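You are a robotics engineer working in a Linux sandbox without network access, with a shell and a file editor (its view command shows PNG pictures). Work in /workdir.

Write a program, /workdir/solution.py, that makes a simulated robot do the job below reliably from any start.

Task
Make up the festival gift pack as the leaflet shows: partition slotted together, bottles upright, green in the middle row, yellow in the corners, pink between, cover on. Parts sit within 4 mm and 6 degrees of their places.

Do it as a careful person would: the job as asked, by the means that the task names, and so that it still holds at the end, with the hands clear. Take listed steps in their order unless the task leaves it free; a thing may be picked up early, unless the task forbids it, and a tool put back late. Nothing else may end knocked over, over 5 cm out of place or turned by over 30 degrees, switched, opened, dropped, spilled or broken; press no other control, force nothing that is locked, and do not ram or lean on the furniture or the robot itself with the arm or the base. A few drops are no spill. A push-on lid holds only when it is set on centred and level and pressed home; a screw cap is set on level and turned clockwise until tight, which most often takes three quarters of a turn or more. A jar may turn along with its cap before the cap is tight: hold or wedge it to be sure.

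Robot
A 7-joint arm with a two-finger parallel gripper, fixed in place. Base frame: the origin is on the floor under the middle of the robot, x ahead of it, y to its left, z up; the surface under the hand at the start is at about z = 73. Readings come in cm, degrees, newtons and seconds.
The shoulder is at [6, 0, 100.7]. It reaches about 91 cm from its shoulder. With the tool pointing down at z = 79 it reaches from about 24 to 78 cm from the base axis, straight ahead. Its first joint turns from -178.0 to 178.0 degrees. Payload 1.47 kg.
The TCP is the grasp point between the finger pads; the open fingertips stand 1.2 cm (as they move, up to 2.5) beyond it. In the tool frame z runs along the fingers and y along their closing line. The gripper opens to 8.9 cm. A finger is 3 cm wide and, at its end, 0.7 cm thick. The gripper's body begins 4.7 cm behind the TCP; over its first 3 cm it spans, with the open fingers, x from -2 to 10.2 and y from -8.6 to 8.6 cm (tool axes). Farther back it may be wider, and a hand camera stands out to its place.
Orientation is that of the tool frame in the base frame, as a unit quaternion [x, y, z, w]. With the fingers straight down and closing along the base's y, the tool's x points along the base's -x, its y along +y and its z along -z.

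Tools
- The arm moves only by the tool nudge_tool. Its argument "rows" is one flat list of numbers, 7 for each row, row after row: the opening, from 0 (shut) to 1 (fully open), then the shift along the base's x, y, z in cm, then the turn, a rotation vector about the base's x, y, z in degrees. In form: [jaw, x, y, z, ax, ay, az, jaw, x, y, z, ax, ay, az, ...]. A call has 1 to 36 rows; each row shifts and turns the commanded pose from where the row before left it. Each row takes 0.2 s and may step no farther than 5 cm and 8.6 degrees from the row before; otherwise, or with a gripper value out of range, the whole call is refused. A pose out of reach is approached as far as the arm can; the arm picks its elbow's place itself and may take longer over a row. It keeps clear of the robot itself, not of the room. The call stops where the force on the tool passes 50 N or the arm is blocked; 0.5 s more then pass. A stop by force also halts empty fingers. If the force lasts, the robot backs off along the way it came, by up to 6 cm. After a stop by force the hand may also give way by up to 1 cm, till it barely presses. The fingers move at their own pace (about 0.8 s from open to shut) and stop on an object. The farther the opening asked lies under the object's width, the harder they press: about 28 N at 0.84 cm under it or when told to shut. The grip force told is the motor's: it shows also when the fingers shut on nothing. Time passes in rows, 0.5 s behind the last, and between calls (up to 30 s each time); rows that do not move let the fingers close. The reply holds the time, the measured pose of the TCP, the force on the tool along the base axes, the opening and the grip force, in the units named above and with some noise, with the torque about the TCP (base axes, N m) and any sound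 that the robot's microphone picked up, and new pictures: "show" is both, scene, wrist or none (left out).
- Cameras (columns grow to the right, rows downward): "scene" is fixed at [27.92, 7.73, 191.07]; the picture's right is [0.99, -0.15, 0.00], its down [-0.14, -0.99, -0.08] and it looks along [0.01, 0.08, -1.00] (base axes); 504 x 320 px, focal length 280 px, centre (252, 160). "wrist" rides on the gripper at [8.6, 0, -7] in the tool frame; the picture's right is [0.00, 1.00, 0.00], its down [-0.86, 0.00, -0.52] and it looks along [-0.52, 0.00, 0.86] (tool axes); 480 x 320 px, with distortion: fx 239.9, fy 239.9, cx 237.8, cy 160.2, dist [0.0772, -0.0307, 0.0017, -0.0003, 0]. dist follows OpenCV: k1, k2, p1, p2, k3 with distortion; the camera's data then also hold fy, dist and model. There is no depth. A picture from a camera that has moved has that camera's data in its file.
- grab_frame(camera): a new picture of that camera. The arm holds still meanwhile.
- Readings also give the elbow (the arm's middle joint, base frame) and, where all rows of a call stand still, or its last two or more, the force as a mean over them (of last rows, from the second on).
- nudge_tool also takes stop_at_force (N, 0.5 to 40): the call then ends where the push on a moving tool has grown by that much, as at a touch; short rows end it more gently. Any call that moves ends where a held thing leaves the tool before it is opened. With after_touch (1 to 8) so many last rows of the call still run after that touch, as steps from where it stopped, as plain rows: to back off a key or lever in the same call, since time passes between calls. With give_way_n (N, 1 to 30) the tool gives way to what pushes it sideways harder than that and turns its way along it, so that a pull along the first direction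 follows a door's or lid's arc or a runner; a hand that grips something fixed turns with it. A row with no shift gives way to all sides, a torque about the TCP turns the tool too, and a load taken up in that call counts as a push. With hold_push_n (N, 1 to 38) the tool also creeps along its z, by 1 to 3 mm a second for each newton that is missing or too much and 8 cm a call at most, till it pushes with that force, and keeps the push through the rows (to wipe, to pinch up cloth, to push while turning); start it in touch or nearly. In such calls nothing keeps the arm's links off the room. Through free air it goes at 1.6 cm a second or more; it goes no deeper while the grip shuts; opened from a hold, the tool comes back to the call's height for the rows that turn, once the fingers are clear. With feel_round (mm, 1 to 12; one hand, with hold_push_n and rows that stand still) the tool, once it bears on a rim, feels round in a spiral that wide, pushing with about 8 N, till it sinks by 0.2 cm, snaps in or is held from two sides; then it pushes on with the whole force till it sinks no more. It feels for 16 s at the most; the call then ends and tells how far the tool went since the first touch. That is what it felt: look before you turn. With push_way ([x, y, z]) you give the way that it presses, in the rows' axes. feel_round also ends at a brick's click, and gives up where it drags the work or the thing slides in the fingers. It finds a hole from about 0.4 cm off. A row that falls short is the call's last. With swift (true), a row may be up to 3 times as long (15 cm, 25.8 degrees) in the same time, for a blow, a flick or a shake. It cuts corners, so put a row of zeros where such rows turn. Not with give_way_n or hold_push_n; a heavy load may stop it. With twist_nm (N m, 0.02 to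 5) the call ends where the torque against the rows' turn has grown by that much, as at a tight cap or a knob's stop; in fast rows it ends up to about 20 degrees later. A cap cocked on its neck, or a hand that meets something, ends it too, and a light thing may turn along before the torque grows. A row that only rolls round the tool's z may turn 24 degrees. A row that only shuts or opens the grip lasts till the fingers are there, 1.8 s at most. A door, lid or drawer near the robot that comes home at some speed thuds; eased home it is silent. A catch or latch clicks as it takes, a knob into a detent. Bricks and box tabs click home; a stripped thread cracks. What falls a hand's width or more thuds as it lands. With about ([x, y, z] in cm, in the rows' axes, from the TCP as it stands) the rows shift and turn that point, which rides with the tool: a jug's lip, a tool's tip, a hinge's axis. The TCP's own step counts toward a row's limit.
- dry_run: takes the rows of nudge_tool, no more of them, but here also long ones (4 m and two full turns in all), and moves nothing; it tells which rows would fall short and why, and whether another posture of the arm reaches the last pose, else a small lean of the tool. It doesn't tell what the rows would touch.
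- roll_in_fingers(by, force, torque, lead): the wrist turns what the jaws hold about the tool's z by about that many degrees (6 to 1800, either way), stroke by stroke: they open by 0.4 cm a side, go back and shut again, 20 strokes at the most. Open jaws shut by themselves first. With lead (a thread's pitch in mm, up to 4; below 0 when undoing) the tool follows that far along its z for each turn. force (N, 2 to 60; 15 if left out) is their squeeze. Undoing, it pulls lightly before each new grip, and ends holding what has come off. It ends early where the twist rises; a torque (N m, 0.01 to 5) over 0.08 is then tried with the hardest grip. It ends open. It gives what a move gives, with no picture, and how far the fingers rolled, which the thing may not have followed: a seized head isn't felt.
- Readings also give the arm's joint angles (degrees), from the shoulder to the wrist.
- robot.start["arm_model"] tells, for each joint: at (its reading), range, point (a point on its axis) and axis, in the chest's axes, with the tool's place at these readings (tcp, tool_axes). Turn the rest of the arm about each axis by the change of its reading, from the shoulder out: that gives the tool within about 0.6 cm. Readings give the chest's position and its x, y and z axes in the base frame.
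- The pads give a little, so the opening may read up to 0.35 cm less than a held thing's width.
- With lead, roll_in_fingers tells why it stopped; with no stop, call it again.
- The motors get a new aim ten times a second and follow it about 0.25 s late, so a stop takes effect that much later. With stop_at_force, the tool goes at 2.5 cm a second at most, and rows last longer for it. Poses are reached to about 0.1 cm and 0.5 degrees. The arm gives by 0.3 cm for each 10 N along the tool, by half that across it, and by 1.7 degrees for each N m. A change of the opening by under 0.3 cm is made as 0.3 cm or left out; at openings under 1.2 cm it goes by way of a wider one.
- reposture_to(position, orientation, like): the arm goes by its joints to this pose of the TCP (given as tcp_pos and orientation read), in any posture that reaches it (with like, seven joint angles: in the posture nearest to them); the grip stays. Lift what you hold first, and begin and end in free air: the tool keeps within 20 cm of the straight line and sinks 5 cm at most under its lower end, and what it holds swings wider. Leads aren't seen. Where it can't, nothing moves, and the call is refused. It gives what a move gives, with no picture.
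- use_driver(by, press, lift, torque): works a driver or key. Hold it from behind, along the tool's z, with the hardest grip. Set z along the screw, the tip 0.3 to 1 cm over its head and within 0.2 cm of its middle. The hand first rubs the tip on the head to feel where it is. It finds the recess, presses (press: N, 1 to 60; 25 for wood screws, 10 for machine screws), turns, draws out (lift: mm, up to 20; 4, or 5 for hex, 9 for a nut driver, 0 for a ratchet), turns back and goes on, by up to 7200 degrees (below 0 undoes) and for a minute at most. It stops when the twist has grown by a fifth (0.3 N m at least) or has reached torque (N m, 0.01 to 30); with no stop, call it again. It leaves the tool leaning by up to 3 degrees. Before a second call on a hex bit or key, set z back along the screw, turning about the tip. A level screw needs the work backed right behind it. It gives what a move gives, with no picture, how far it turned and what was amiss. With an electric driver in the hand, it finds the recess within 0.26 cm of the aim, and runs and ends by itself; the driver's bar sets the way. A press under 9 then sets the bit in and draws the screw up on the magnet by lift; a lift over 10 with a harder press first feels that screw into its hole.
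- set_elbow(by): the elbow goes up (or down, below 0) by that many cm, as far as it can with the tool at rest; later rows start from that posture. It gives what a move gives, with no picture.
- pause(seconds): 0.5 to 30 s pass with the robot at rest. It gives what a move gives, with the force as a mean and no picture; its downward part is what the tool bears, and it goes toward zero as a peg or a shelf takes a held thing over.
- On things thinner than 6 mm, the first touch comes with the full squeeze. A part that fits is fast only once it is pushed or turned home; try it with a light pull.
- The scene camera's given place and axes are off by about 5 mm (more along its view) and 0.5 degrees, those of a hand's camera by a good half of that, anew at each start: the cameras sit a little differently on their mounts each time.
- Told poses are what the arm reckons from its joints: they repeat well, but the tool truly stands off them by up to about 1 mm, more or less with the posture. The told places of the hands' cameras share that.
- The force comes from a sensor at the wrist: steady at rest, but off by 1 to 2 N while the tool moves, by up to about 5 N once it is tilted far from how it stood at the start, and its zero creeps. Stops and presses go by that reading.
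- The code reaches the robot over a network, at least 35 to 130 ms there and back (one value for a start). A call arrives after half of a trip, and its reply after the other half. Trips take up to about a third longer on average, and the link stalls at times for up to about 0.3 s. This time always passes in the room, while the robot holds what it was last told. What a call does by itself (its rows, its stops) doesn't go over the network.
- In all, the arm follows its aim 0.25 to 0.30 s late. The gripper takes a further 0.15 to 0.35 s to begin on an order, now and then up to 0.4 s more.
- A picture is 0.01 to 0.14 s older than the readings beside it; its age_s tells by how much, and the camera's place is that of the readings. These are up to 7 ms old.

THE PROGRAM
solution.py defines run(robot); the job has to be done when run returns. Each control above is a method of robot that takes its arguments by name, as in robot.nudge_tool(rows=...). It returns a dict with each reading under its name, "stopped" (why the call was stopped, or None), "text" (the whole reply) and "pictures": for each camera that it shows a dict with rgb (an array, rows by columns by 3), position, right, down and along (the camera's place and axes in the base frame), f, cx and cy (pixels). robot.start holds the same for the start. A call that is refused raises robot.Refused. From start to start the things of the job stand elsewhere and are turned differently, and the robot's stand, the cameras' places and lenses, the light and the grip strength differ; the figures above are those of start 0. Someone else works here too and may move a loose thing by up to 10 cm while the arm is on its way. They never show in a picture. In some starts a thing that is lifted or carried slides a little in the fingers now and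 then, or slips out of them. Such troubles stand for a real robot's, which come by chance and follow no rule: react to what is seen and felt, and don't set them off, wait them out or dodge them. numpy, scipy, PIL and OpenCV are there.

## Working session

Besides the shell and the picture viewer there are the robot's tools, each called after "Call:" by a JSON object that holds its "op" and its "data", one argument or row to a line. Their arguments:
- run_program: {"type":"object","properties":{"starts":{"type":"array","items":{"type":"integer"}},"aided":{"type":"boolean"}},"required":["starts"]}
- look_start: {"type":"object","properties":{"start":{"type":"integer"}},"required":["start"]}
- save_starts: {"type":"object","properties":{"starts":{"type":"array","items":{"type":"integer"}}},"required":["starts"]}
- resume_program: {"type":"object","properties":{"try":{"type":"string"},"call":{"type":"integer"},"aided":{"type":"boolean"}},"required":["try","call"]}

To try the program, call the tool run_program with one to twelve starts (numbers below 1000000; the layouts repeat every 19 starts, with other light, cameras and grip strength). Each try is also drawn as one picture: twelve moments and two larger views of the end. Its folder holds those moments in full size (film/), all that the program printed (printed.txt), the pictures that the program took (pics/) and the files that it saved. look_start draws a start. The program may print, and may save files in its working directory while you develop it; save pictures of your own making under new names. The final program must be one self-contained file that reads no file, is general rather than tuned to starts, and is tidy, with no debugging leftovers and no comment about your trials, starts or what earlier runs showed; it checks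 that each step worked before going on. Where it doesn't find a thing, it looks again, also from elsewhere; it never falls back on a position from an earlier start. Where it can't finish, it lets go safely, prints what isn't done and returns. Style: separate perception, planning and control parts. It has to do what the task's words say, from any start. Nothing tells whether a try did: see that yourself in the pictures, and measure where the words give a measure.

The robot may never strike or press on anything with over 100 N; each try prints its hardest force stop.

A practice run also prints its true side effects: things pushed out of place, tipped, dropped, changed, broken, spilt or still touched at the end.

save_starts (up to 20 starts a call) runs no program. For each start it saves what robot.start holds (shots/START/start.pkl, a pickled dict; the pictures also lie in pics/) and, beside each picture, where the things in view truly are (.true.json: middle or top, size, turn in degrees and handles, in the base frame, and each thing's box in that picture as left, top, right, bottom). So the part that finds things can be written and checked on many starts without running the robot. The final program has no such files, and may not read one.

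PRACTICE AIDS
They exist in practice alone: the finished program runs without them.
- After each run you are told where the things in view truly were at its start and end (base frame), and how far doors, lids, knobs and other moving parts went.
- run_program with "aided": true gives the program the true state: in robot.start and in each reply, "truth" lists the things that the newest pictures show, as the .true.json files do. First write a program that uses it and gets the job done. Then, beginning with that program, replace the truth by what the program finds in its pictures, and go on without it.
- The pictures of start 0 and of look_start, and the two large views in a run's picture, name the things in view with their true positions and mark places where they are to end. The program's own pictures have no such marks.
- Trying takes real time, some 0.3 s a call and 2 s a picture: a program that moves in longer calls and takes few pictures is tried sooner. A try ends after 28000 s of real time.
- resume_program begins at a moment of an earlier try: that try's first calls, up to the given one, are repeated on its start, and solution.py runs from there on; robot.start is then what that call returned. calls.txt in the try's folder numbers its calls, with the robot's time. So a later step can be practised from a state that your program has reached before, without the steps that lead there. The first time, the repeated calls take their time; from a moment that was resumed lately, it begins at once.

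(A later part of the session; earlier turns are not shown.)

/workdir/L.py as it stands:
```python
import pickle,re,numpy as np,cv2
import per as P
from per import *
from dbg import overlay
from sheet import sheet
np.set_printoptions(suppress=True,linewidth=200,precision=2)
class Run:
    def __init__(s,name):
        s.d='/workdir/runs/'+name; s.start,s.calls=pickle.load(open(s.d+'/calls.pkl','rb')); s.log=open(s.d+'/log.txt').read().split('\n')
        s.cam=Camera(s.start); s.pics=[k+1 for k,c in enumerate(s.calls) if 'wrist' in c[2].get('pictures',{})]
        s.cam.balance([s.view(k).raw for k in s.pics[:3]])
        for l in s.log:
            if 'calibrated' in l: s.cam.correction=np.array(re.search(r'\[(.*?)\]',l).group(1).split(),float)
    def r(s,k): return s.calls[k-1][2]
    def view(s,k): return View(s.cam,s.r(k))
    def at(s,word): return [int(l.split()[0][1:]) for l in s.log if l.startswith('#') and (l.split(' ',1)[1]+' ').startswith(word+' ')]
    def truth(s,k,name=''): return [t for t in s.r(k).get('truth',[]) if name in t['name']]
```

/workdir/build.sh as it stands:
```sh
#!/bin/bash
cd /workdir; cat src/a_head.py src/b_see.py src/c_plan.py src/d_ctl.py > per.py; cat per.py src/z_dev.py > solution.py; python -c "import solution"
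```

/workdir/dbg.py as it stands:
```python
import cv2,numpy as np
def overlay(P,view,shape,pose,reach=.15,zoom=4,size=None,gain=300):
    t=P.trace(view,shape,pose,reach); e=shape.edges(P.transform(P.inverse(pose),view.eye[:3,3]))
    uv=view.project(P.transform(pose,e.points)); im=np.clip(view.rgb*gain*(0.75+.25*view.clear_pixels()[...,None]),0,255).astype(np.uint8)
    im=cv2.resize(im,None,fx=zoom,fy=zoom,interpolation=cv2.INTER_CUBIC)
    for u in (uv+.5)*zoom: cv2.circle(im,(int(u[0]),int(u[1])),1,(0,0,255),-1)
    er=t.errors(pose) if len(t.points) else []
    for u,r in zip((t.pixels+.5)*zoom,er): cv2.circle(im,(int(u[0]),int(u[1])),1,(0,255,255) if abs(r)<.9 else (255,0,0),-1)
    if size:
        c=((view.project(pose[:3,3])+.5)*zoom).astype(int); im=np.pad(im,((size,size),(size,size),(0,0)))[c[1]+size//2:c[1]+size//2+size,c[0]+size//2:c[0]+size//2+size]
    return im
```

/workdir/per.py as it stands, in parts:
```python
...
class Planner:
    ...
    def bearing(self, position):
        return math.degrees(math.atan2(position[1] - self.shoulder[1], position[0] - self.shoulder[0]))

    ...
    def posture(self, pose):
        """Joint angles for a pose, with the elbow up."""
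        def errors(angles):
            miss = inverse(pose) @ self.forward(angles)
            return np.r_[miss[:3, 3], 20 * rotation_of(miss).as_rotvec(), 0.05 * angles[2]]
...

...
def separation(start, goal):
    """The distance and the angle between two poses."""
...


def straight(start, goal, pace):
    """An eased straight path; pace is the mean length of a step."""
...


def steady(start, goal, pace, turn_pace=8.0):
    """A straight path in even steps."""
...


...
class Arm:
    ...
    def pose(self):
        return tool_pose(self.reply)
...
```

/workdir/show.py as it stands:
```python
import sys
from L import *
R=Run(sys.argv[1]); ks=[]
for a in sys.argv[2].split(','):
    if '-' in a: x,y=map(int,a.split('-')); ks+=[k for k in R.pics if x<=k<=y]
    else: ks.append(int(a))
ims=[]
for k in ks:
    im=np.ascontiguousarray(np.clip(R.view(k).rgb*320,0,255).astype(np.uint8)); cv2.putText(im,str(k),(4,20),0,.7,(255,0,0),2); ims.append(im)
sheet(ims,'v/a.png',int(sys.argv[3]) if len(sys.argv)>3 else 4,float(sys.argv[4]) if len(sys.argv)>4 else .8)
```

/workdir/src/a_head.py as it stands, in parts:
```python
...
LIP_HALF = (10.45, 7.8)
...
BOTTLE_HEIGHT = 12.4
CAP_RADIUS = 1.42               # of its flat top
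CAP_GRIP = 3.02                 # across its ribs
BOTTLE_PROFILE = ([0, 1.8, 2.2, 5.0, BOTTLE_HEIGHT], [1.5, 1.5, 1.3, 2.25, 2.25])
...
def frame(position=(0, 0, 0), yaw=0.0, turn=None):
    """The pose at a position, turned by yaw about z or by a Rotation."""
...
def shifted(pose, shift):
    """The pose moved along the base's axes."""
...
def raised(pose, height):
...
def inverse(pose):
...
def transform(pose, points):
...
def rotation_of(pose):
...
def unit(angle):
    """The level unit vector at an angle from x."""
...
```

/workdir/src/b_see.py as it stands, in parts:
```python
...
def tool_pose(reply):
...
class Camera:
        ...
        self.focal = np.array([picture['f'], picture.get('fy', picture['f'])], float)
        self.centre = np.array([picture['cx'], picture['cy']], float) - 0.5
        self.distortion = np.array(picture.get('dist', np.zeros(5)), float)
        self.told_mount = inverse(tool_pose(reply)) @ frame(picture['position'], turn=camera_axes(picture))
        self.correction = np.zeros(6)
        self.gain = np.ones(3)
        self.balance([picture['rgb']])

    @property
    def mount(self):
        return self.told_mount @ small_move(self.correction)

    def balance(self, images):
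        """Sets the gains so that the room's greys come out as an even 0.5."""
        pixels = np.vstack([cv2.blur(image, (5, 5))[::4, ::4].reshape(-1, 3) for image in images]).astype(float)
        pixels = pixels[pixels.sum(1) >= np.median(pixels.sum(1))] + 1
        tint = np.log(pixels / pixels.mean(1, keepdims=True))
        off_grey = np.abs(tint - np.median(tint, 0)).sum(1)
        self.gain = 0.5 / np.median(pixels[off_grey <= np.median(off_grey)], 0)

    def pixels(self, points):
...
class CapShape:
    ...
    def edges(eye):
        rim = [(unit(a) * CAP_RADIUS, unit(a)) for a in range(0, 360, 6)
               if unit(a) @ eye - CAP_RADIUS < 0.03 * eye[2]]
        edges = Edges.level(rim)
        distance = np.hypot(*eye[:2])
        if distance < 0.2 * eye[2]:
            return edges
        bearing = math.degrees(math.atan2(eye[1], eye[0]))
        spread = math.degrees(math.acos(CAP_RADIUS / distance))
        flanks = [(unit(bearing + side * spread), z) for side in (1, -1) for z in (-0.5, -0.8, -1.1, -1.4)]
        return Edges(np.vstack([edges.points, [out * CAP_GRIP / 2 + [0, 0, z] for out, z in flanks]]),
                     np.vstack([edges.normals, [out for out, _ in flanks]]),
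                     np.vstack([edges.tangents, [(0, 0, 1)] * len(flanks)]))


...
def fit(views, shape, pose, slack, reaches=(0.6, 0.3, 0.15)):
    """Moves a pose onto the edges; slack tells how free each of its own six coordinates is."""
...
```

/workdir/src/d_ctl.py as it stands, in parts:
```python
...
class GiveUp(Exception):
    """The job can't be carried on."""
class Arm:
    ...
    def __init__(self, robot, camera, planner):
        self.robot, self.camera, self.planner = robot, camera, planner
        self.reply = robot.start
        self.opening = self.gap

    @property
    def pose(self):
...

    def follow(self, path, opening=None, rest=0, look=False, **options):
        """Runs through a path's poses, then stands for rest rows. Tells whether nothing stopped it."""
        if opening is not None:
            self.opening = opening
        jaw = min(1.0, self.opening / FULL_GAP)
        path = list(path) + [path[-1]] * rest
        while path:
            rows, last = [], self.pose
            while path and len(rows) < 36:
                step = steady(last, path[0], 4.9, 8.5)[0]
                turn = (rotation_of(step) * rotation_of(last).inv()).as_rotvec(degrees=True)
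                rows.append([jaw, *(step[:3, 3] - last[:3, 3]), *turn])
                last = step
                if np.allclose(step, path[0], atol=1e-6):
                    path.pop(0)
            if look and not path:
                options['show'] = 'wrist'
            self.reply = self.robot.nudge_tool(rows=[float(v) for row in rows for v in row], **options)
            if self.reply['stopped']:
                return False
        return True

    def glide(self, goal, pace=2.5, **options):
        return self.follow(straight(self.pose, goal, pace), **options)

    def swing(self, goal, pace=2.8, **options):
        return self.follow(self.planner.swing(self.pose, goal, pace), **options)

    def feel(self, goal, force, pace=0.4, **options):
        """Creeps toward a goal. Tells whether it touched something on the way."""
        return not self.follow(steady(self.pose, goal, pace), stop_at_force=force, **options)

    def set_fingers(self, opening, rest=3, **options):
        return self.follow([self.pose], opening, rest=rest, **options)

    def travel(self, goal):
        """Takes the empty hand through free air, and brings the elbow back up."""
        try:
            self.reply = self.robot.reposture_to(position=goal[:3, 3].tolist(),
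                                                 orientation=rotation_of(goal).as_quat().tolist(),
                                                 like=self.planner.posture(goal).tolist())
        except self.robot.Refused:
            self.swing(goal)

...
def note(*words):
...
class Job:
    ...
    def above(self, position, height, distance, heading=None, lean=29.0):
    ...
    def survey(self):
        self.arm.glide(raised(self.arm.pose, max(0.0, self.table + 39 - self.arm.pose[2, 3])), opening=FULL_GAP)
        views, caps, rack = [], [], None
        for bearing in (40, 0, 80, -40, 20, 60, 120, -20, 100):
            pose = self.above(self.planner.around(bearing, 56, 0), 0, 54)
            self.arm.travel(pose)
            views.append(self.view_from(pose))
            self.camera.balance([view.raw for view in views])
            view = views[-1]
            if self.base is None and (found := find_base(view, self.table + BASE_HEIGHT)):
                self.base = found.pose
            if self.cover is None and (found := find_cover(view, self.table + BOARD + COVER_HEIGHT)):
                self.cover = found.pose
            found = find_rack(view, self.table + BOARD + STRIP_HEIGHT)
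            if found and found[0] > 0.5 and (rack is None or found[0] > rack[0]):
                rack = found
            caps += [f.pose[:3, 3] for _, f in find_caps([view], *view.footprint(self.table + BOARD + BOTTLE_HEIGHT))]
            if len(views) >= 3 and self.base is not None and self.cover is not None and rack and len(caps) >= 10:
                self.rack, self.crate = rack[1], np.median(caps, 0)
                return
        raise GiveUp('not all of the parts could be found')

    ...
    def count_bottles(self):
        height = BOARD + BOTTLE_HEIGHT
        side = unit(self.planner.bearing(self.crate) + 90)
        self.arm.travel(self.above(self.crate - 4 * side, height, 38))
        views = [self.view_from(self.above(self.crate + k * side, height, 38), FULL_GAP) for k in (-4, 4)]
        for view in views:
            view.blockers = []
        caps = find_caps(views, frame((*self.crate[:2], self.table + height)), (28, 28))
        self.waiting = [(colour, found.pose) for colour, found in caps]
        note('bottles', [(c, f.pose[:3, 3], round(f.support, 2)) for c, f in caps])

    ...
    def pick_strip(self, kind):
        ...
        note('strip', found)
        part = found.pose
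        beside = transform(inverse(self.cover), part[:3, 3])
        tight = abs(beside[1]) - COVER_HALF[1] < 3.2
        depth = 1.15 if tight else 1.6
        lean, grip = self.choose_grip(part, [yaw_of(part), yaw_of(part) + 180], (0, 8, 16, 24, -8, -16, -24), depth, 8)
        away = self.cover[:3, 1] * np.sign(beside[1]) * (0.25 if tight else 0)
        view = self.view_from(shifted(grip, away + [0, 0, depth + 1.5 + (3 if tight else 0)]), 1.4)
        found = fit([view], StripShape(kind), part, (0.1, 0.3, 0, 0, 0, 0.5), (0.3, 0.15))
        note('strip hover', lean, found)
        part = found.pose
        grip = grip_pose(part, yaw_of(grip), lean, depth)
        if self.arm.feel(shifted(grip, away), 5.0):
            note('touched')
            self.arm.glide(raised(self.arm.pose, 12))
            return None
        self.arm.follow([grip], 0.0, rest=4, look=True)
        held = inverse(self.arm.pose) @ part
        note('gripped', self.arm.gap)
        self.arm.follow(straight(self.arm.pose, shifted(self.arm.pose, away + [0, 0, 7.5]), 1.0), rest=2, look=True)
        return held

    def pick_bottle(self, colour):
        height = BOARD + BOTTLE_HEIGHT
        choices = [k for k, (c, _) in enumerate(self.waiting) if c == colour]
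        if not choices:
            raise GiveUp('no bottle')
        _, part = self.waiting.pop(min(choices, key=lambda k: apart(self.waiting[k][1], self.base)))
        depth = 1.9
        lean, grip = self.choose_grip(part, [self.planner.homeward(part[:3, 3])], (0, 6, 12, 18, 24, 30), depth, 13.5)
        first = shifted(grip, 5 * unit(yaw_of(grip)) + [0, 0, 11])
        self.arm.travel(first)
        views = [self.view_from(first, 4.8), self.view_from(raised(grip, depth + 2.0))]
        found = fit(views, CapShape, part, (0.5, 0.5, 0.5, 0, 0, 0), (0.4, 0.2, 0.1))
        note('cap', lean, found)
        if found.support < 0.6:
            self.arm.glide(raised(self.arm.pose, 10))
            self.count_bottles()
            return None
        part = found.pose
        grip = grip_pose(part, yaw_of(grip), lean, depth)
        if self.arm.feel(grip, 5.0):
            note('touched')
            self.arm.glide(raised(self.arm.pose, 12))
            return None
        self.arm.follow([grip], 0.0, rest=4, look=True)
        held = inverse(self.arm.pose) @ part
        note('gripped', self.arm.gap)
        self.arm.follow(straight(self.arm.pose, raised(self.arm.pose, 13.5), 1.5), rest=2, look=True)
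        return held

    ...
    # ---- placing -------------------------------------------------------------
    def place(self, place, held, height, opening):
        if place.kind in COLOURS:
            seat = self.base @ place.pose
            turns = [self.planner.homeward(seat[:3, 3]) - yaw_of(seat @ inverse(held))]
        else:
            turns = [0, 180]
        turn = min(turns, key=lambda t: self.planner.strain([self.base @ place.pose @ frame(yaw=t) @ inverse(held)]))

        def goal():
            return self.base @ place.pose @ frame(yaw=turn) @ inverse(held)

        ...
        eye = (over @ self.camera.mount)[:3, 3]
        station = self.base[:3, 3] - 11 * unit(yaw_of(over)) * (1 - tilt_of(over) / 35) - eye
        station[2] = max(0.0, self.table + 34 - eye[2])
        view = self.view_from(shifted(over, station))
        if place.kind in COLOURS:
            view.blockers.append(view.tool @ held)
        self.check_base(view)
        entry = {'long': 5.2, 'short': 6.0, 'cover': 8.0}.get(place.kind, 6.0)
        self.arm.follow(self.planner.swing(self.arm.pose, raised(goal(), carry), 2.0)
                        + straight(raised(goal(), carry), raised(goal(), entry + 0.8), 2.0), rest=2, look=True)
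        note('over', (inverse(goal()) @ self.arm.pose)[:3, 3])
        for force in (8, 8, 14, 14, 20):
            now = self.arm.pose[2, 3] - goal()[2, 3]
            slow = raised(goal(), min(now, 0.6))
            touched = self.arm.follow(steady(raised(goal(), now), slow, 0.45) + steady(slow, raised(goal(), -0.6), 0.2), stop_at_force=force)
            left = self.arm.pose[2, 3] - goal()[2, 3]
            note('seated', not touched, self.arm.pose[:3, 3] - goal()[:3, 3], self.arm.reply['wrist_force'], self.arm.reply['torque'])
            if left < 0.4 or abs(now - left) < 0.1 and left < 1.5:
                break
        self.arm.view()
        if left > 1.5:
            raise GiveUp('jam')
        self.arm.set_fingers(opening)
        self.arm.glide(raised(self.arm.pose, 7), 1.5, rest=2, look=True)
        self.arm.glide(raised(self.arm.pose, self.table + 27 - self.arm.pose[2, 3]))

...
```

View /workdir/v/a.png

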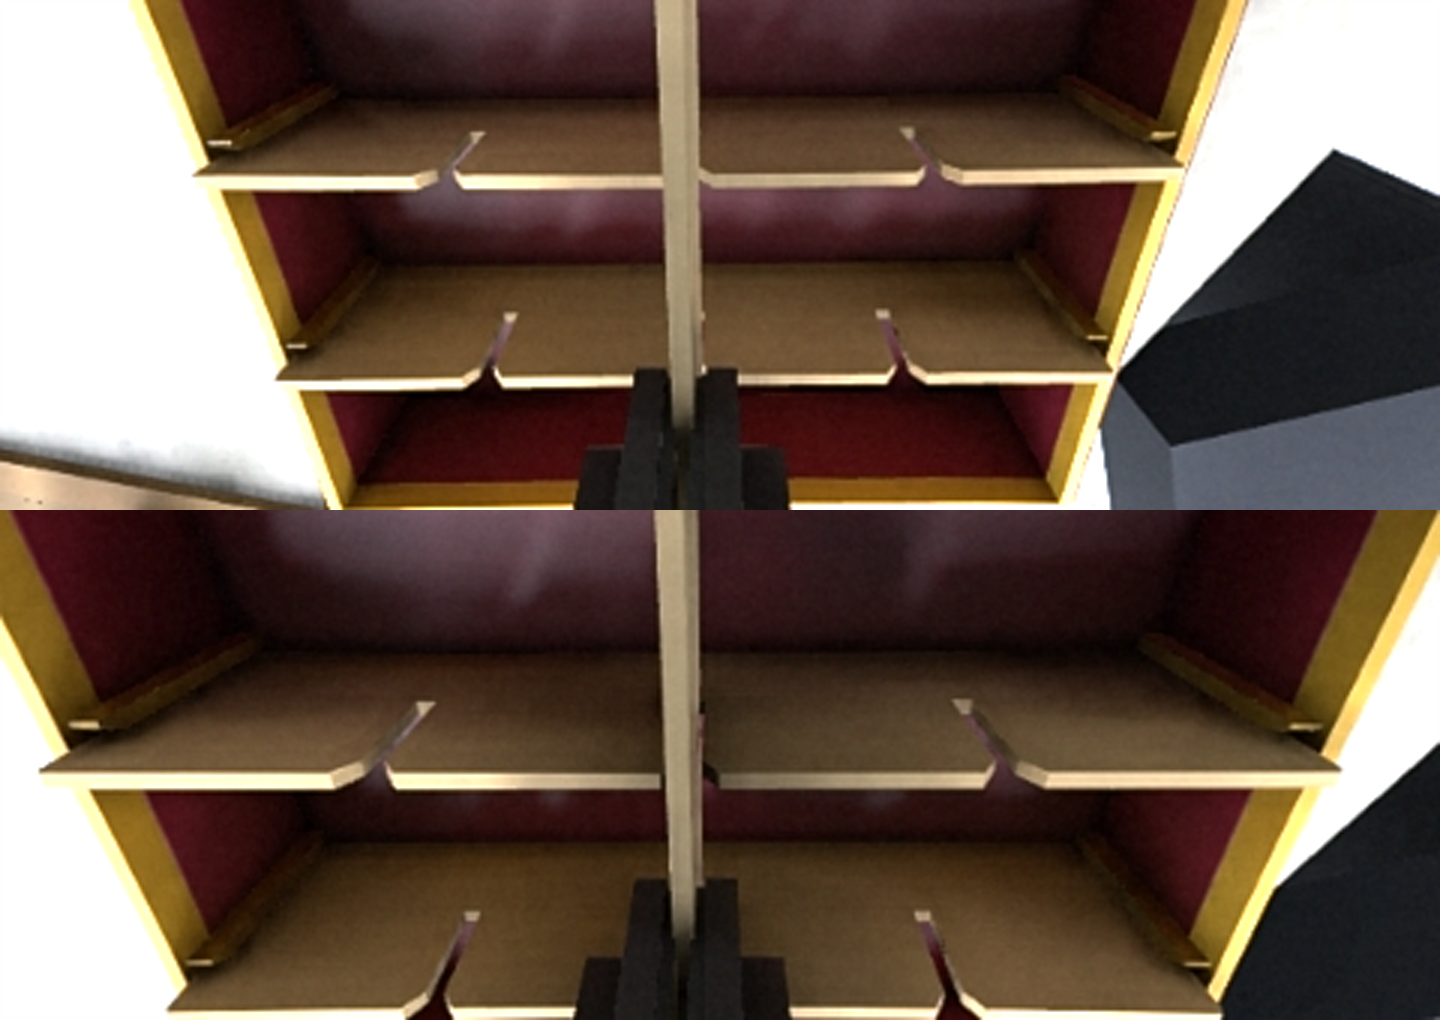

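```bash
cd /workdir && cat > t9.py <<'E'
from L import *
R=Run('010_start1'); ks=R.at('cap'); obs=[]
for k in ks:
    l=[l for l in R.log if l.startswith(f'#{k} cap')][0]; p=np.array(re.search(r'\[\[(.*?)\]',l).group(1).split(),float)
    vs=[R.view(k-1),R.view(k)]
    for r in (1.42,1.46,1.5,1.54):
        P.CAP_RADIUS=r
        f=fit(vs,CapShape,frame(p),(.5,.5,.5,0,0,0),(.3,.15,.1)); print(r,f.pose[:3,3],round(f.support,2),end=' | ')
    print([t['centre'] for t in R.truth(k,'bottle') if np.linalg.norm(np.array(t['centre'][:2])-p[:2])<1])
print([R.r(k+2)['finger_gap'] for k in ks],[R.r(k+3)['wrist_force'] for k in ks])
E
python t9.py; python show.py 010_start1 101-111,179-190 5 0.64
```

```text
1.42 [46.83 26.03 85.94] 0.86 | 1.46 [46.84 26.03 85.88] 0.82 | 1.5 [46.87 26.04 85.85] 0.7 | 1.54 [46.96 26.05 85.88] 0.58 | [[46.8, 25.9, 80.0]]
1.42 [52.76 30.78 85.94] 0.87 | 1.46 [52.78 30.8  85.88] 0.79 | 1.5 [52.79 30.81 85.82] 0.74 | 1.54 [52.79 30.86 85.74] 0.54 | [[52.8, 30.6, 80.0]]
1.42 [40.88 21.28 85.99] 0.88 | 1.46 [40.9  21.3  85.95] 0.91 | 1.5 [40.9  21.31 85.89] 0.8 | 1.54 [40.92 21.37 85.89] 0.62 | [[40.9, 21.2, 80.0]]
1.42 [58.68 35.53 85.89] 0.83 | 1.46 [58.69 35.55 85.86] 0.84 | 1.5 [58.69 35.58 85.82] 0.74 | 1.54 [58.71 35.62 85.81] 0.57 | [[58.7, 35.4, 80.0]]
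1.42 [56.84 13.53 85.93] 0.9 | 1.46 [56.87 13.54 85.9 ] 0.95 | 1.5 [56.89 13.55 85.87] 0.9 | 1.54 [56.94 13.56 85.85] 0.74 | [[56.8, 13.4, 80.0]]
1.42 [62.77 18.31 85.97] 0.91 | 1.46 [62.8  18.31 85.93] 0.92 | 1.5 [62.85 18.31 85.92] 0.8 | 1.54 [62.89 18.32 85.92] 0.7 | []
1.42 [70.58 22.8  85.95] 0.88 | 1.46 [70.56 22.78 85.83] 0.9 | 1.5 [70.52 22.78 85.69] 0.86 | 1.54 [70.47 22.76 85.53] 0.7 | []
[2.88, 2.88, 2.88, 2.88, 2.88, 2.8, 2.8] [[0.0, 0.3, -1.9], [0.2, 0.2, -1.8], [0.1, 0.0, -1.9], [-0.1, 0.1, -2.0], [0.1, 0.0, -1.8], [0.3, 0.1, -1.8], [0.3, -0.1, -1.9]]
```

View /workdir/v/a.png

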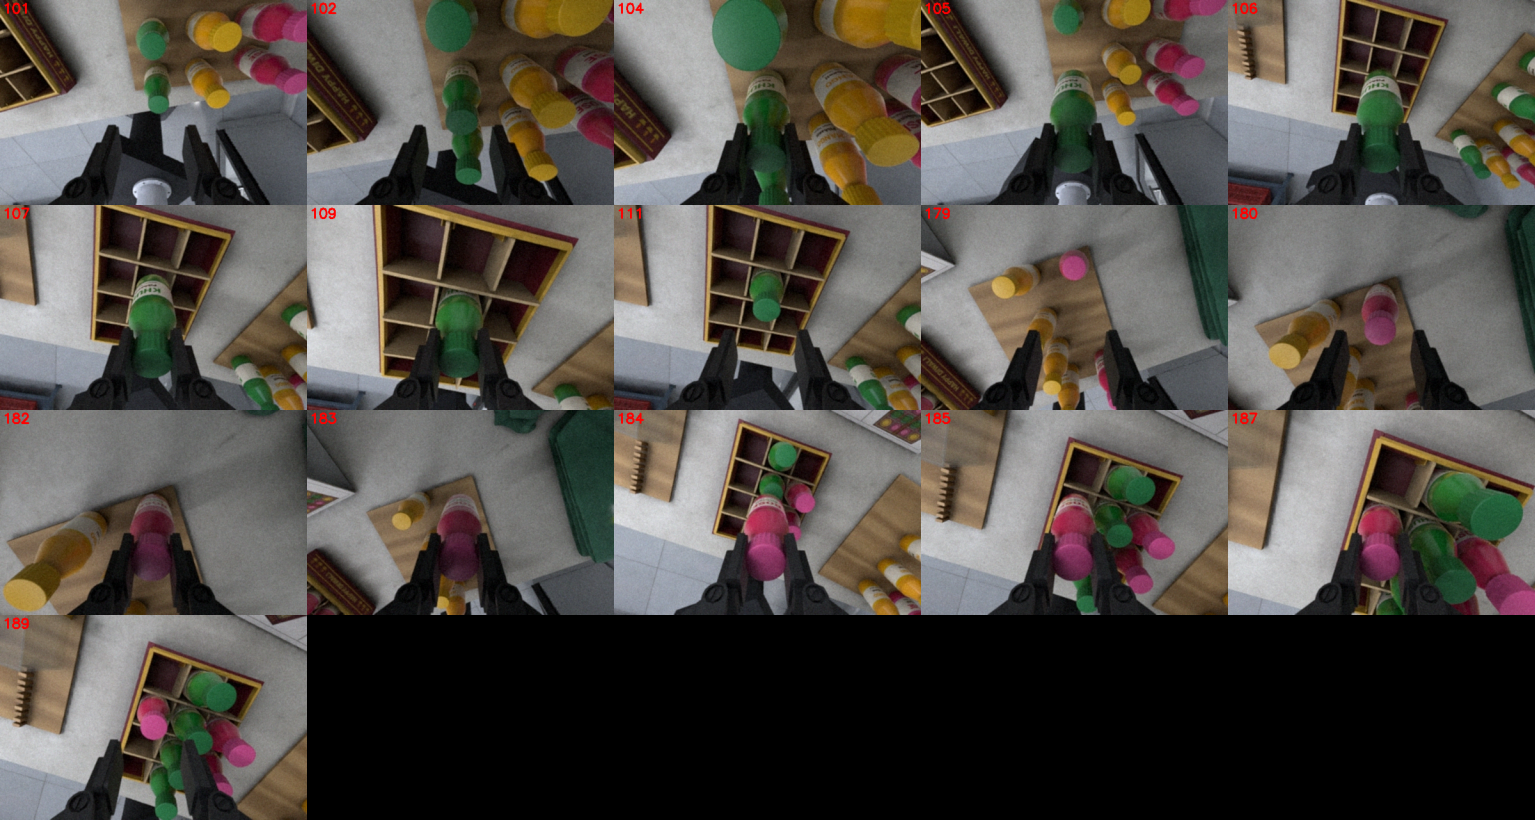

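```bash
cd /workdir && python - <<'E'
s=open('src/d_ctl.py').read()
s=s.replace('''        self.opening = self.gap

''','''        self.aim = self.pose    # the pose that the arm was last told to hold
        self.opening = self.gap

''')
s=s.replace('''    def follow(self, path,''','''    @property
    def force(self):
        return np.array(self.reply.get('mean force', self.reply['wrist_force']), float)

    def follow(self, path,''')
s=s.replace("rows, last = [], self.pose","rows, last = [], self.aim")
s=s.replace('''            if self.reply['stopped']:
                return False
''','''            length, turn = separation(last, self.pose)
            if turn > 2.0:
                last = self.pose
            elif self.reply['stopped'] or length > 0.8:
                last = frame(self.pose[:3, 3], turn=rotation_of(last))
            self.aim = last
            if self.reply['stopped']:
                return False
''')
s=s.replace("straight(self.pose, goal, pace)","straight(self.aim, goal, pace)").replace("self.planner.swing(self.pose, goal, pace)","self.planner.swing(self.aim, goal, pace)").replace("steady(self.pose, goal, pace)","steady(self.aim, goal, pace)").replace("self.follow([self.pose]","self.follow([self.aim]")
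s=s.replace('''like=self.planner.posture(goal).tolist())
''','''like=self.planner.posture(goal).tolist())
            self.aim = goal if separation(goal, self.pose)[0] < 0.3 else self.pose
''')
s=s.replace("straight(self.arm.pose,","straight(self.arm.aim,").replace("raised(self.arm.pose,","raised(self.arm.aim,").replace("shifted(self.arm.pose,","shifted(self.arm.aim,").replace("swing(self.arm.pose,","swing(self.arm.aim,")
s=s.replace("part, (0.1, 0.3, 0, 0, 0, 0.5), (0.3, 0.15))","part, (0, 0.3, 0, 0, 0, 0), (0.3, 0.15))")
a=s.index("        for force in (8, 8, 14"); b=s.index("        self.arm.view()\n        if left")
s=s[:a]+'''        left = self.insert(goal())
'''+s[b:]
s=s.replace('''    def place(self, place,''','''    def insert(self, goal):
        """Lowers the held part to its seat, yielding to what pushes it aside. Returns the height left."""
        arm = self.arm
        tare = arm.force
        for _ in range(8):
            line = frame((*arm.aim[:2, 3], goal[2, 3]), turn=rotation_of(goal))
            slow = raised(line, min(arm.aim[2, 3] - goal[2, 3], 0.4))
            free = arm.follow(steady(arm.aim, slow, 0.35) + steady(slow, raised(line, -0.5), 0.15), stop_at_force=3.5)
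            left = arm.pose[2, 3] - goal[2, 3]
            note('down', not free, arm.pose[:3, 3] - goal[:3, 3])
            if left < 0.3:
                return left
            step, stuck = np.array([0, 0, -0.12]), 0
            while stuck < 8:
                arm.follow([shifted(arm.aim, step)], rest=3)
                load = arm.force - tare
                left = arm.pose[2, 3] - goal[2, 3]
                note('  press', arm.pose[:3, 3] - goal[:3, 3], load, arm.reply['torque'])
                if load[2] < 0.7 and step[2] < 0 and np.linalg.norm(load[:2]) < 1:
                    break
                stuck += 1
                step = np.r_[np.clip(0.06 * load[:2], -0.1, 0.1), -0.12 if load[2] < 2.8 else 0.0 if load[2] < 4 else 0.08]
            else:
                return left
        return left

    def place(self, place,''')
s=s.replace('''        if not choices:
            raise GiveUp('no bottle')''','''        if not choices:
            self.count_bottles()
            return None''')
s=s.replace("self.waiting = [(colour, found.pose) for colour, found in caps]","self.waiting = [(colour, found.pose) for colour, found in caps if (np.abs(transform(inverse(self.base), found.pose[:3, 3])[:2]) > LIP_HALF).any()]")
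s=s.replace("self.above(self.crate + k * side, height, 38)","self.above(self.crate + k * side - 4 * unit(self.planner.bearing(self.crate)), height, 38)")
s=s.replace("    def place(self, place, held, height, opening):\n","    def place(self, place, held, height, opening):\n        note('held', place.kind, held[:3, 3])\n")
open('src/d_ctl.py','w').write(s)
s=open('src/b_see.py').read()
s=s.replace("rim = [(unit(a) * CAP_RADIUS, unit(a)) for","rim = [(unit(a) * CAP_RADIUS - [0, 0, CAP_ROUNDING], unit(a)) for")
open('src/b_see.py','w').write(s)
s=open('src/a_head.py').read()
s=s.replace("CAP_RADIUS = 1.42               # of its flat top\n","CAP_RADIUS = 1.44               # at the rim of its top\nCAP_ROUNDING = 0.2              # how far that rim lies under the top\n")
open('src/a_head.py','w').write(s)
E
./build.sh
cat > moves.py <<'E'
"""dev: reports things that moved without being held, and in-hand drift, from the truth"""
import sys,glob,os
from L import *
def main(name):
    R=Run(name); print('==',name,len(R.calls),'calls',R.r(len(R.calls))['time_s'])
    known=[(t['name'],np.array(t['centre'])) for t in R.start.get('truth',[])]; hold=None
    for k in R.pics:
        r=R.r(k); T=tool_pose(r); gripping=r['gripper_force']>10
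        tr=r.get('truth',[])
        if gripping and tr:
            want='strip' if r['finger_gap']<1 else 'bottle' if r['finger_gap']<3.2 else 'cover'
            c=[t for t in tr if want in t['name']]
            if c:
                t=min(c,key=lambda t:np.linalg.norm(np.array(t['centre'])-T[:3,3])); p=transform(inverse(T),t['centre'])
                if hold is None: hold=(p,k) if np.hypot(*p[:2])<4 else None
                elif np.linalg.norm(p-hold[0])>.22: print(f"  #{k} in-hand {t['name'][:12]} moved {p-hold[0]} tilt {t['tilt']} gap {r['finger_gap']} (since #{hold[1]})"); hold=(p,k)
        else: hold=None
        for t in tr:
            if 'base' in t['name'] or 'cover' in t['name'] and not gripping:
                for i,(n,c) in enumerate(known):
                    if n==t['name']:
                        if np.linalg.norm(c-t['centre'])>.3: print(f"  #{k} {n} moved {c} -> {t['centre']} yaw {t['yaw']}")
                        known[i]=(n,np.array(t['centre']))
    for l in R.log:
        if 'touched' in l or 'again' in l or l.startswith('   ') and 'press' not in l or 'Error' in l: print(l[:200])
    print('  presses',[l.split()[0] for l in R.log if 'press' in l],'cap sup<.7',[l[:60] for l in R.log if ' cap ' in l and float(l.split('sup ')[1][:4])<.7])
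for d in sorted(glob.glob(f'/workdir/runs/{sys.argv[1]}_*')): main(os.path.basename(d))
E
```

```text
(no output)
```

Call:
{"op": "run_program", "data": {
  "starts": [0,2,3,4,5,6],
  "aided": true
}}

```text
start 0: the program ran to its end; ended at 496 s after 198 calls; force stops 0; side effects: none; picture: runs/013_start0/film.png
truly, at the start (base frame, cm): gift pack base middle [31.3, 34.1, 76.0], turned 71.0 degrees; gift pack cover middle [16.3, 65.4, 79.5], turned -38.0 degrees; long partition strip middle [8.3, 55.0, 76.8], turned -38.0 degrees; long partition strip middle [9.7, 56.8, 76.8], turned -38.0 degrees; short partition strip middle [4.1, 49.6, 76.8], turned -38.0 degrees; short partition strip middle [5.5, 51.4, 76.8], turned -38.0 degrees; short partition strip middle [6.9, 53.2, 76.8], turned -38.0 degrees; mango sherbet bottle middle [49.2, 1.7, 80.0], turned 72.0 degrees; rose sherbet bottle middle [54.8, -4.0, 80.0], turned 63.0 degrees; rose sherbet bottle middle [60.3, 1.3, 80.0], turned 45.0 degrees; mango sherbet bottle middle [54.6, 7.0, 80.0], turned 54.0 degrees; khus sherbet bottle middle [41.6, 7.7, 80.0], turned -62.0 degrees; khus sherbet bottle middle [48.9, 14.6, 80.0], turned 51.0 degrees; khus sherbet bottle middle [54.5, 18.0, 80.0], turned 45.0 degrees; khus sherbet bottle middle [59.9, 23.4, 80.0], turned 27.0 degrees; mango sherbet bottle middle [60.1, 12.3, 80.0], turned 36.0 degrees
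truly, at the end (base frame, cm): gift pack base middle [31.3, 34.2, 76.0], turned 71.0 degrees; gift pack cover middle [16.3, 65.4, 79.5], turned -38.0 degrees; long partition strip middle [33.8, 33.3, 76.8], turned -109.0 degrees; long partition strip middle [28.8, 35.0, 76.8], turned -109.0 degrees; short partition strip middle [31.3, 34.2, 76.8], turned 161.0 degrees; short partition strip middle [29.6, 29.2, 76.8], turned 161.0 degrees; short partition strip middle [33.1, 39.1, 76.8], turned 161.0 degrees; mango sherbet bottle middle [49.2, 1.7, 80.0], turned 72.0 degrees; rose sherbet bottle middle [54.8, -4.0, 80.0], turned 63.0 degrees; rose sherbet bottle middle [35.5, 29.9, 80.0], turned 89.0 degrees; mango sherbet bottle middle [54.6, 7.0, 80.0], turned 54.0 degrees; khus sherbet bottle middle [33.9, 41.7, 80.0], turned -18.0 degrees; khus sherbet bottle middle [32.2, 36.7, 80.0], turned 86.0 degrees; khus sherbet bottle middle [30.4, 31.6, 80.0], turned 77.0 degrees; khus sherbet bottle middle [28.7, 26.7, 80.0], turned 54.0 degrees; mango sherbet bottle middle [60.1, 12.3, 80.0], turned 36.0 degrees
Traceback (most recent call last):
  File "solution.py", line 1191, in run
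    try: _run(_Spy(robot))
         ~~~~^^^^^^^^^^^^^
  File "solution.py", line 1156, in run
    Job(robot).run()
    ~~~~~~~~~~~~~~^^
  File "solution.py", line 1148, in run
    self.place(place, held, BOTTLE_HEIGHT, 4.6)
    ~~~~~~~~~~^^^^^^^^^^^^^^^^^^^^^^^^^^^^^^^^^
  File "solution.py", line 1099, in place
    note('held', place.kind, held[:3, 3])
                             ~~~~^^^^^^^
TypeError: 'NoneType' object is not subscriptable

198 calls

start 2: the program ran to its end; ended at 641 s after 260 calls; force stops 0; side effects: none; picture: runs/013_start2/film.png
truly, at the start (base frame, cm): gift pack base middle [45.7, -1.2, 76.0], turned -86.0 degrees; gift pack cover middle [53.4, 32.1, 79.5], turned -89.0 degrees; long partition strip middle [40.3, 32.0, 76.8], turned -89.0 degrees; long partition strip middle [42.6, 32.0, 76.8], turned -89.0 degrees; short partition strip middle [33.4, 31.9, 76.8], turned -89.0 degrees; short partition strip middle [35.7, 31.9, 76.8], turned -89.0 degrees; short partition strip middle [38.0, 31.9, 76.8], turned -89.0 degrees; mango sherbet bottle middle [33.8, -33.6, 80.0], turned 39.0 degrees; rose sherbet bottle middle [33.9, -43.0, 80.0], turned -175.0 degrees; rose sherbet bottle middle [42.9, -39.9, 80.0], turned 12.0 degrees; mango sherbet bottle middle [41.3, -32.1, 80.0], turned 21.0 degrees; khus sherbet bottle middle [32.2, -25.8, 80.0], turned -15.0 degrees; khus sherbet bottle middle [39.6, -24.2, 80.0], turned 30.0 degrees; khus sherbet bottle middle [47.1, -22.7, 80.0], turned 12.0 degrees; khus sherbet bottle middle [54.5, -21.1, 80.0], turned -6.0 degrees; mango sherbet bottle middle [48.7, -30.5, 80.0], turned 3.0 degrees
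truly, at the end (base frame, cm): gift pack base middle [45.7, -1.2, 76.0], turned -86.0 degrees; gift pack cover middle [53.5, 32.1, 79.5], turned -89.0 degrees; long partition strip middle [48.4, -1.0, 76.8], turned 95.0 degrees; long partition strip middle [43.1, -1.4, 76.8], turned 95.0 degrees; short partition strip middle [46.2, -6.4, 76.8], turned -176.0 degrees; short partition strip middle [45.3, 4.1, 76.8], turned -176.0 degrees; mango sherbet bottle middle [33.8, -33.6, 80.0], turned 39.0 degrees; rose sherbet bottle middle [40.8, -4.2, 80.0], turned -125.0 degrees; rose sherbet bottle middle [51.2, -3.4, 80.0], turned 54.0 degrees; mango sherbet bottle middle [39.7, 6.4, 80.0], turned 73.0 degrees; khus sherbet bottle middle [46.3, -9.2, 80.0], turned 16.0 degrees; khus sherbet bottle middle [45.1, 6.6, 80.0], turned 76.0 degrees; khus sherbet bottle middle [45.9, -3.8, 80.0], turned 12.0 degrees; mango sherbet bottle middle [50.4, 7.2, 80.0], turned 47.0 degrees; rose sherbet bottle middle [40.2, 1.0, 80.0], turned -148.0 degrees; rose sherbet bottle middle [50.9, 1.8, 80.0], turned 77.0 degrees
Traceback (most recent call last):
  File "solution.py", line 1191, in run
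    try: _run(_Spy(robot))
         ~~~~^^^^^^^^^^^^^
  File "solution.py", line 1156, in run
    Job(robot).run()
    ~~~~~~~~~~~~~~^^
  File "solution.py", line 1148, in run
    self.place(place, held, BOTTLE_HEIGHT, 4.6)
    ~~~~~~~~~~^^^^^^^^^^^^^^^^^^^^^^^^^^^^^^^^^
  File "solution.py", line 1099, in place
    note('held', place.kind, held[:3, 3])
                             ~~~~^^^^^^^
TypeError: 'NoneType' object is not subscriptable

260 calls

start 3: the program ran to its end; ended at 518 s after 223 calls; force stops 0; side effects: none; picture: runs/013_start3/film.png
truly, at the start (base frame, cm): gift pack base middle [32.9, 51.5, 76.0], turned 107.0 degrees; gift pack cover middle [14.8, 80.3, 79.5], turned -39.0 degrees; long partition strip middle [6.6, 70.1, 76.8], turned -39.0 degrees; long partition strip middle [8.0, 71.9, 76.8], turned -39.0 degrees; short partition strip middle [2.3, 64.7, 76.8], turned -39.0 degrees; short partition strip middle [3.7, 66.5, 76.8], turned -39.0 degrees; short partition strip middle [5.2, 68.3, 76.8], turned -39.0 degrees; mango sherbet bottle middle [44.6, 20.2, 80.0], turned 20.0 degrees; rose sherbet bottle middle [50.6, 13.6, 80.0], turned 57.0 degrees; rose sherbet bottle middle [56.5, 18.4, 80.0], turned 39.0 degrees; mango sherbet bottle middle [51.4, 24.6, 80.0], turned 48.0 degrees; khus sherbet bottle middle [40.4, 26.0, 80.0], turned 12.0 degrees; khus sherbet bottle middle [46.3, 30.8, 80.0], turned 57.0 degrees; khus sherbet bottle middle [52.2, 35.6, 80.0], turned 39.0 degrees; khus sherbet bottle middle [56.5, 40.9, 80.0], turned -122.0 degrees; mango sherbet bottle middle [57.1, 31.4, 80.0], turned -140.0 degrees
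truly, at the end (base frame, cm): gift pack base middle [32.8, 51.4, 76.0], turned 107.0 degrees; gift pack cover middle [14.9, 80.6, 79.5], turned -39.0 degrees; long partition strip middle [35.4, 52.1, 76.8], turned -73.0 degrees; long partition strip middle [30.3, 50.6, 76.8], turned -73.0 degrees; short partition strip middle [32.8, 51.4, 76.8], turned -163.0 degrees; short partition strip middle [34.4, 46.3, 76.8], turned -163.0 degrees; short partition strip middle [31.3, 56.4, 76.8], turned -163.0 degrees; mango sherbet bottle middle [44.6, 20.2, 80.0], turned 20.0 degrees; rose sherbet bottle middle [50.6, 13.6, 80.0], turned 57.0 degrees; rose sherbet bottle middle [37.0, 55.5, 80.0], turned 80.0 degrees; mango sherbet bottle middle [51.4, 24.6, 80.0], turned 48.0 degrees; khus sherbet bottle middle [34.9, 43.9, 80.0], turned 30.0 degrees; khus sherbet bottle middle [32.0, 53.8, 80.0], turned 86.0 degrees; khus sherbet bottle middle [33.6, 48.9, 80.0], turned 62.0 degrees; khus sherbet bottle middle [30.5, 58.9, 80.0], turned -90.0 degrees; mango sherbet bottle middle [57.1, 31.4, 80.0], turned -140.0 degrees
Traceback (most recent call last):
  File "solution.py", line 1191, in run
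    try: _run(_Spy(robot))
         ~~~~^^^^^^^^^^^^^
  File "solution.py", line 1156, in run
    Job(robot).run()
    ~~~~~~~~~~~~~~^^
  File "solution.py", line 1148, in run
    self.place(place, held, BOTTLE_HEIGHT, 4.6)
    ~~~~~~~~~~^^^^^^^^^^^^^^^^^^^^^^^^^^^^^^^^^
  File "solution.py", line 1099, in place
    note('held', place.kind, held[:3, 3])
                             ~~~~^^^^^^^
TypeError: 'NoneType' object is not subscriptable

223 calls

start 4: the program ran to its end; ended at 688 s after 294 calls; force stops 0; side effects: none; picture: runs/013_start4/film.png
truly, at the start (base frame, cm): gift pack base middle [30.3, 38.8, 76.0], turned -145.0 degrees; gift pack cover middle [18.5, 64.2, 79.5], turned -47.0 degrees; long partition strip middle [8.8, 55.4, 76.8], turned -47.0 degrees; long partition strip middle [10.5, 56.9, 76.8], turned -47.0 degrees; short partition strip middle [3.8, 50.7, 76.8], turned -47.0 degrees; short partition strip middle [5.4, 52.2, 76.8], turned -47.0 degrees; short partition strip middle [7.1, 53.8, 76.8], turned -47.0 degrees; mango sherbet bottle middle [53.8, -0.3, 80.0], turned 82.0 degrees; rose sherbet bottle middle [60.3, -4.9, 80.0], turned 73.0 degrees; rose sherbet bottle middle [64.7, 1.4, 80.0], turned 55.0 degrees; mango sherbet bottle middle [58.1, 5.9, 80.0], turned 64.0 degrees; khus sherbet bottle middle [47.2, 4.2, 80.0], turned 28.0 degrees; khus sherbet bottle middle [51.5, 10.5, 80.0], turned 73.0 degrees; khus sherbet bottle middle [55.8, 16.7, 80.0], turned 55.0 degrees; khus sherbet bottle middle [60.2, 23.0, 80.0], turned 37.0 degrees; mango sherbet bottle middle [62.4, 12.2, 80.0], turned 46.0 degrees
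truly, at the end (base frame, cm): gift pack base middle [30.3, 38.9, 76.0], turned -145.0 degrees; gift pack cover middle [30.2, 38.7, 83.7], turned -145.0 degrees; long partition strip middle [28.7, 41.0, 76.8], turned -145.0 degrees; long partition strip middle [31.7, 36.7, 76.8], turned -145.0 degrees; short partition strip middle [30.2, 38.9, 76.8], turned -55.0 degrees; short partition strip middle [34.5, 42.0, 76.8], turned -55.0 degrees; short partition strip middle [25.9, 35.8, 76.8], turned -54.0 degrees; mango sherbet bottle middle [39.7, 39.2, 80.0], turned 132.0 degrees; rose sherbet bottle middle [35.5, 36.1, 80.0], turned 129.0 degrees; rose sherbet bottle middle [31.1, 32.8, 80.0], turned 107.0 degrees; mango sherbet bottle middle [26.9, 30.0, 80.0], turned 114.0 degrees; khus sherbet bottle middle [36.7, 43.5, 80.0], turned 78.0 degrees; khus sherbet bottle middle [23.8, 34.2, 80.0], turned 123.0 degrees; khus sherbet bottle middle [28.1, 37.3, 80.0], turned 96.0 degrees; khus sherbet bottle middle [32.4, 40.3, 80.0], turned 71.0 degrees; mango sherbet bottle middle [20.8, 38.5, 80.0], turned 104.0 degrees
294 calls

start 5: the program ran to its end; ended at 498 s after 219 calls; force stops 0; side effects: none; picture: runs/013_start5/film.png
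truly, at the start (base frame, cm): gift pack base middle [43.1, 45.7, 76.0], turned -143.0 degrees; gift pack cover middle [23.2, 69.7, 79.5], turned -44.0 degrees; long partition strip middle [14.1, 60.4, 76.8], turned -44.0 degrees; long partition strip middle [15.7, 62.0, 76.8], turned -44.0 degrees; short partition strip middle [9.2, 55.5, 76.8], turned -44.0 degrees; short partition strip middle [10.9, 57.1, 76.8], turned -44.0 degrees; short partition strip middle [12.5, 58.7, 76.8], turned -44.0 degrees; mango sherbet bottle middle [53.0, 16.7, 80.0], turned 76.0 degrees; rose sherbet bottle middle [58.4, 9.9, 80.0], turned 126.0 degrees; rose sherbet bottle middle [64.0, 17.1, 80.0], turned 49.0 degrees; mango sherbet bottle middle [58.0, 22.4, 80.0], turned 58.0 degrees; khus sherbet bottle middle [47.0, 22.0, 80.0], turned 22.0 degrees; khus sherbet bottle middle [52.0, 27.7, 80.0], turned 67.0 degrees; khus sherbet bottle middle [57.0, 33.4, 80.0], turned 49.0 degrees; khus sherbet bottle middle [62.0, 39.1, 80.0], turned 31.0 degrees; mango sherbet bottle middle [63.0, 28.1, 80.0], turned 40.0 degrees
truly, at the end (base frame, cm): gift pack base middle [43.0, 45.7, 76.0], turned -143.0 degrees; gift pack cover middle [23.4, 69.9, 79.5], turned -45.0 degrees; long partition strip middle [41.5, 47.8, 76.8], turned -143.0 degrees; long partition strip middle [44.6, 43.5, 76.8], turned -143.0 degrees; short partition strip middle [43.1, 45.7, 76.8], turned -54.0 degrees; short partition strip middle [47.3, 48.9, 76.8], turned -54.0 degrees; short partition strip middle [38.8, 42.5, 76.8], turned -54.0 degrees; mango sherbet bottle middle [53.0, 16.7, 80.0], turned 76.0 degrees; rose sherbet bottle middle [58.4, 9.9, 80.0], turned 126.0 degrees; rose sherbet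 bottle middle [44.1, 39.9, 80.0], turned 79.0 degrees; mango sherbet bottle middle [58.0, 22.4, 80.0], turned 58.0 degrees; khus sherbet bottle middle [49.4, 50.4, 80.0], turned 42.0 degrees; khus sherbet bottle middle [45.1, 47.4, 80.0], turned 86.0 degrees; khus sherbet bottle middle [40.9, 44.1, 80.0], turned 66.0 degrees; khus sherbet bottle middle [62.3, 39.3, 80.0], turned 27.0 degrees; mango sherbet bottle middle [63.0, 28.1, 80.0], turned 40.0 degrees
Traceback (most recent call last):
  File "solution.py", line 1191, in run
    try: _run(_Spy(robot))
         ~~~~^^^^^^^^^^^^^
  File "solution.py", line 1156, in run
    Job(robot).run()
    ~~~~~~~~~~~~~~^^
  File "solution.py", line 1148, in run
    self.place(place, held, BOTTLE_HEIGHT, 4.6)
    ~~~~~~~~~~^^^^^^^^^^^^^^^^^^^^^^^^^^^^^^^^^
  File "solution.py", line 1099, in place
    note('held', place.kind, held[:3, 3])
                             ~~~~^^^^^^^
TypeError: 'NoneType' object is not subscriptable

219 calls

start 6: the program ran to its end; ended at 494 s after 208 calls; force stops 0; side effects: none; picture: runs/013_start6/film.png
truly, at the start (base frame, cm): gift pack base middle [33.3, 37.3, 76.0], turned 41.0 degrees; gift pack cover middle [15.6, 65.8, 79.5], turned -45.0 degrees; long partition strip middle [6.3, 56.6, 76.8], turned -45.0 degrees; long partition strip middle [7.9, 58.2, 76.8], turned -45.0 degrees; short partition strip middle [1.4, 51.7, 76.8], turned -45.0 degrees; short partition strip middle [3.0, 53.3, 76.8], turned -45.0 degrees; short partition strip middle [4.7, 55.0, 76.8], turned -45.0 degrees; mango sherbet bottle middle [47.6, 6.8, 80.0], turned 74.0 degrees; rose sherbet bottle middle [53.9, -0.4, 80.0], turned 155.0 degrees; rose sherbet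 bottle middle [58.6, 7.0, 80.0], turned 47.0 degrees; mango sherbet bottle middle [52.7, 12.4, 80.0], turned 56.0 degrees; khus sherbet bottle middle [41.7, 12.2, 80.0], turned 20.0 degrees; khus sherbet bottle middle [46.8, 17.8, 80.0], turned 65.0 degrees; khus sherbet bottle middle [51.9, 23.4, 80.0], turned 47.0 degrees; khus sherbet bottle middle [57.1, 29.0, 80.0], turned 29.0 degrees; mango sherbet bottle middle [57.8, 18.0, 80.0], turned 38.0 degrees
truly, at the end (base frame, cm): gift pack base middle [33.3, 37.3, 76.0], turned 41.0 degrees; gift pack cover middle [15.7, 65.9, 79.5], turned -45.0 degrees; long partition strip middle [35.1, 35.4, 76.8], turned -139.0 degrees; long partition strip middle [31.6, 39.4, 76.8], turned -139.0 degrees; short partition strip middle [33.4, 37.3, 76.8], turned -49.0 degrees; short partition strip middle [29.3, 33.9, 76.8], turned -49.0 degrees; short partition strip middle [37.4, 40.9, 76.8], turned -49.0 degrees; mango sherbet bottle middle [47.6, 6.8, 80.0], turned 74.0 degrees; rose sherbet bottle middle [53.9, -0.4, 80.0], turned 155.0 degrees; rose sherbet bottle middle [34.8, 31.6, 80.0], turned 88.0 degrees; mango sherbet bottle middle [52.7, 12.4, 80.0], turned 56.0 degrees; khus sherbet bottle middle [27.4, 32.0, 80.0], turned 58.0 degrees; khus sherbet bottle middle [31.4, 35.6, 80.0], turned 97.0 degrees; khus sherbet bottle middle [35.4, 39.1, 80.0], turned 73.0 degrees; khus sherbet bottle middle [39.4, 42.5, 80.0], turned 52.0 degrees; mango sherbet bottle middle [57.8, 18.0, 80.0], turned 38.0 degrees
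Traceback (most recent call last):
  File "solution.py", line 1191, in run
    try: _run(_Spy(robot))
         ~~~~^^^^^^^^^^^^^
  File "solution.py", line 1156, in run
    Job(robot).run()
    ~~~~~~~~~~~~~~^^
  File "solution.py", line 1148, in run
    self.place(place, held, BOTTLE_HEIGHT, 4.6)
    ~~~~~~~~~~^^^^^^^^^^^^^^^^^^^^^^^^^^^^^^^^^
  File "solution.py", line 1099, in place
    note('held', place.kind, held[:3, 3])
                             ~~~~^^^^^^^
TypeError: 'NoneType' object is not subscriptable

208 calls
```

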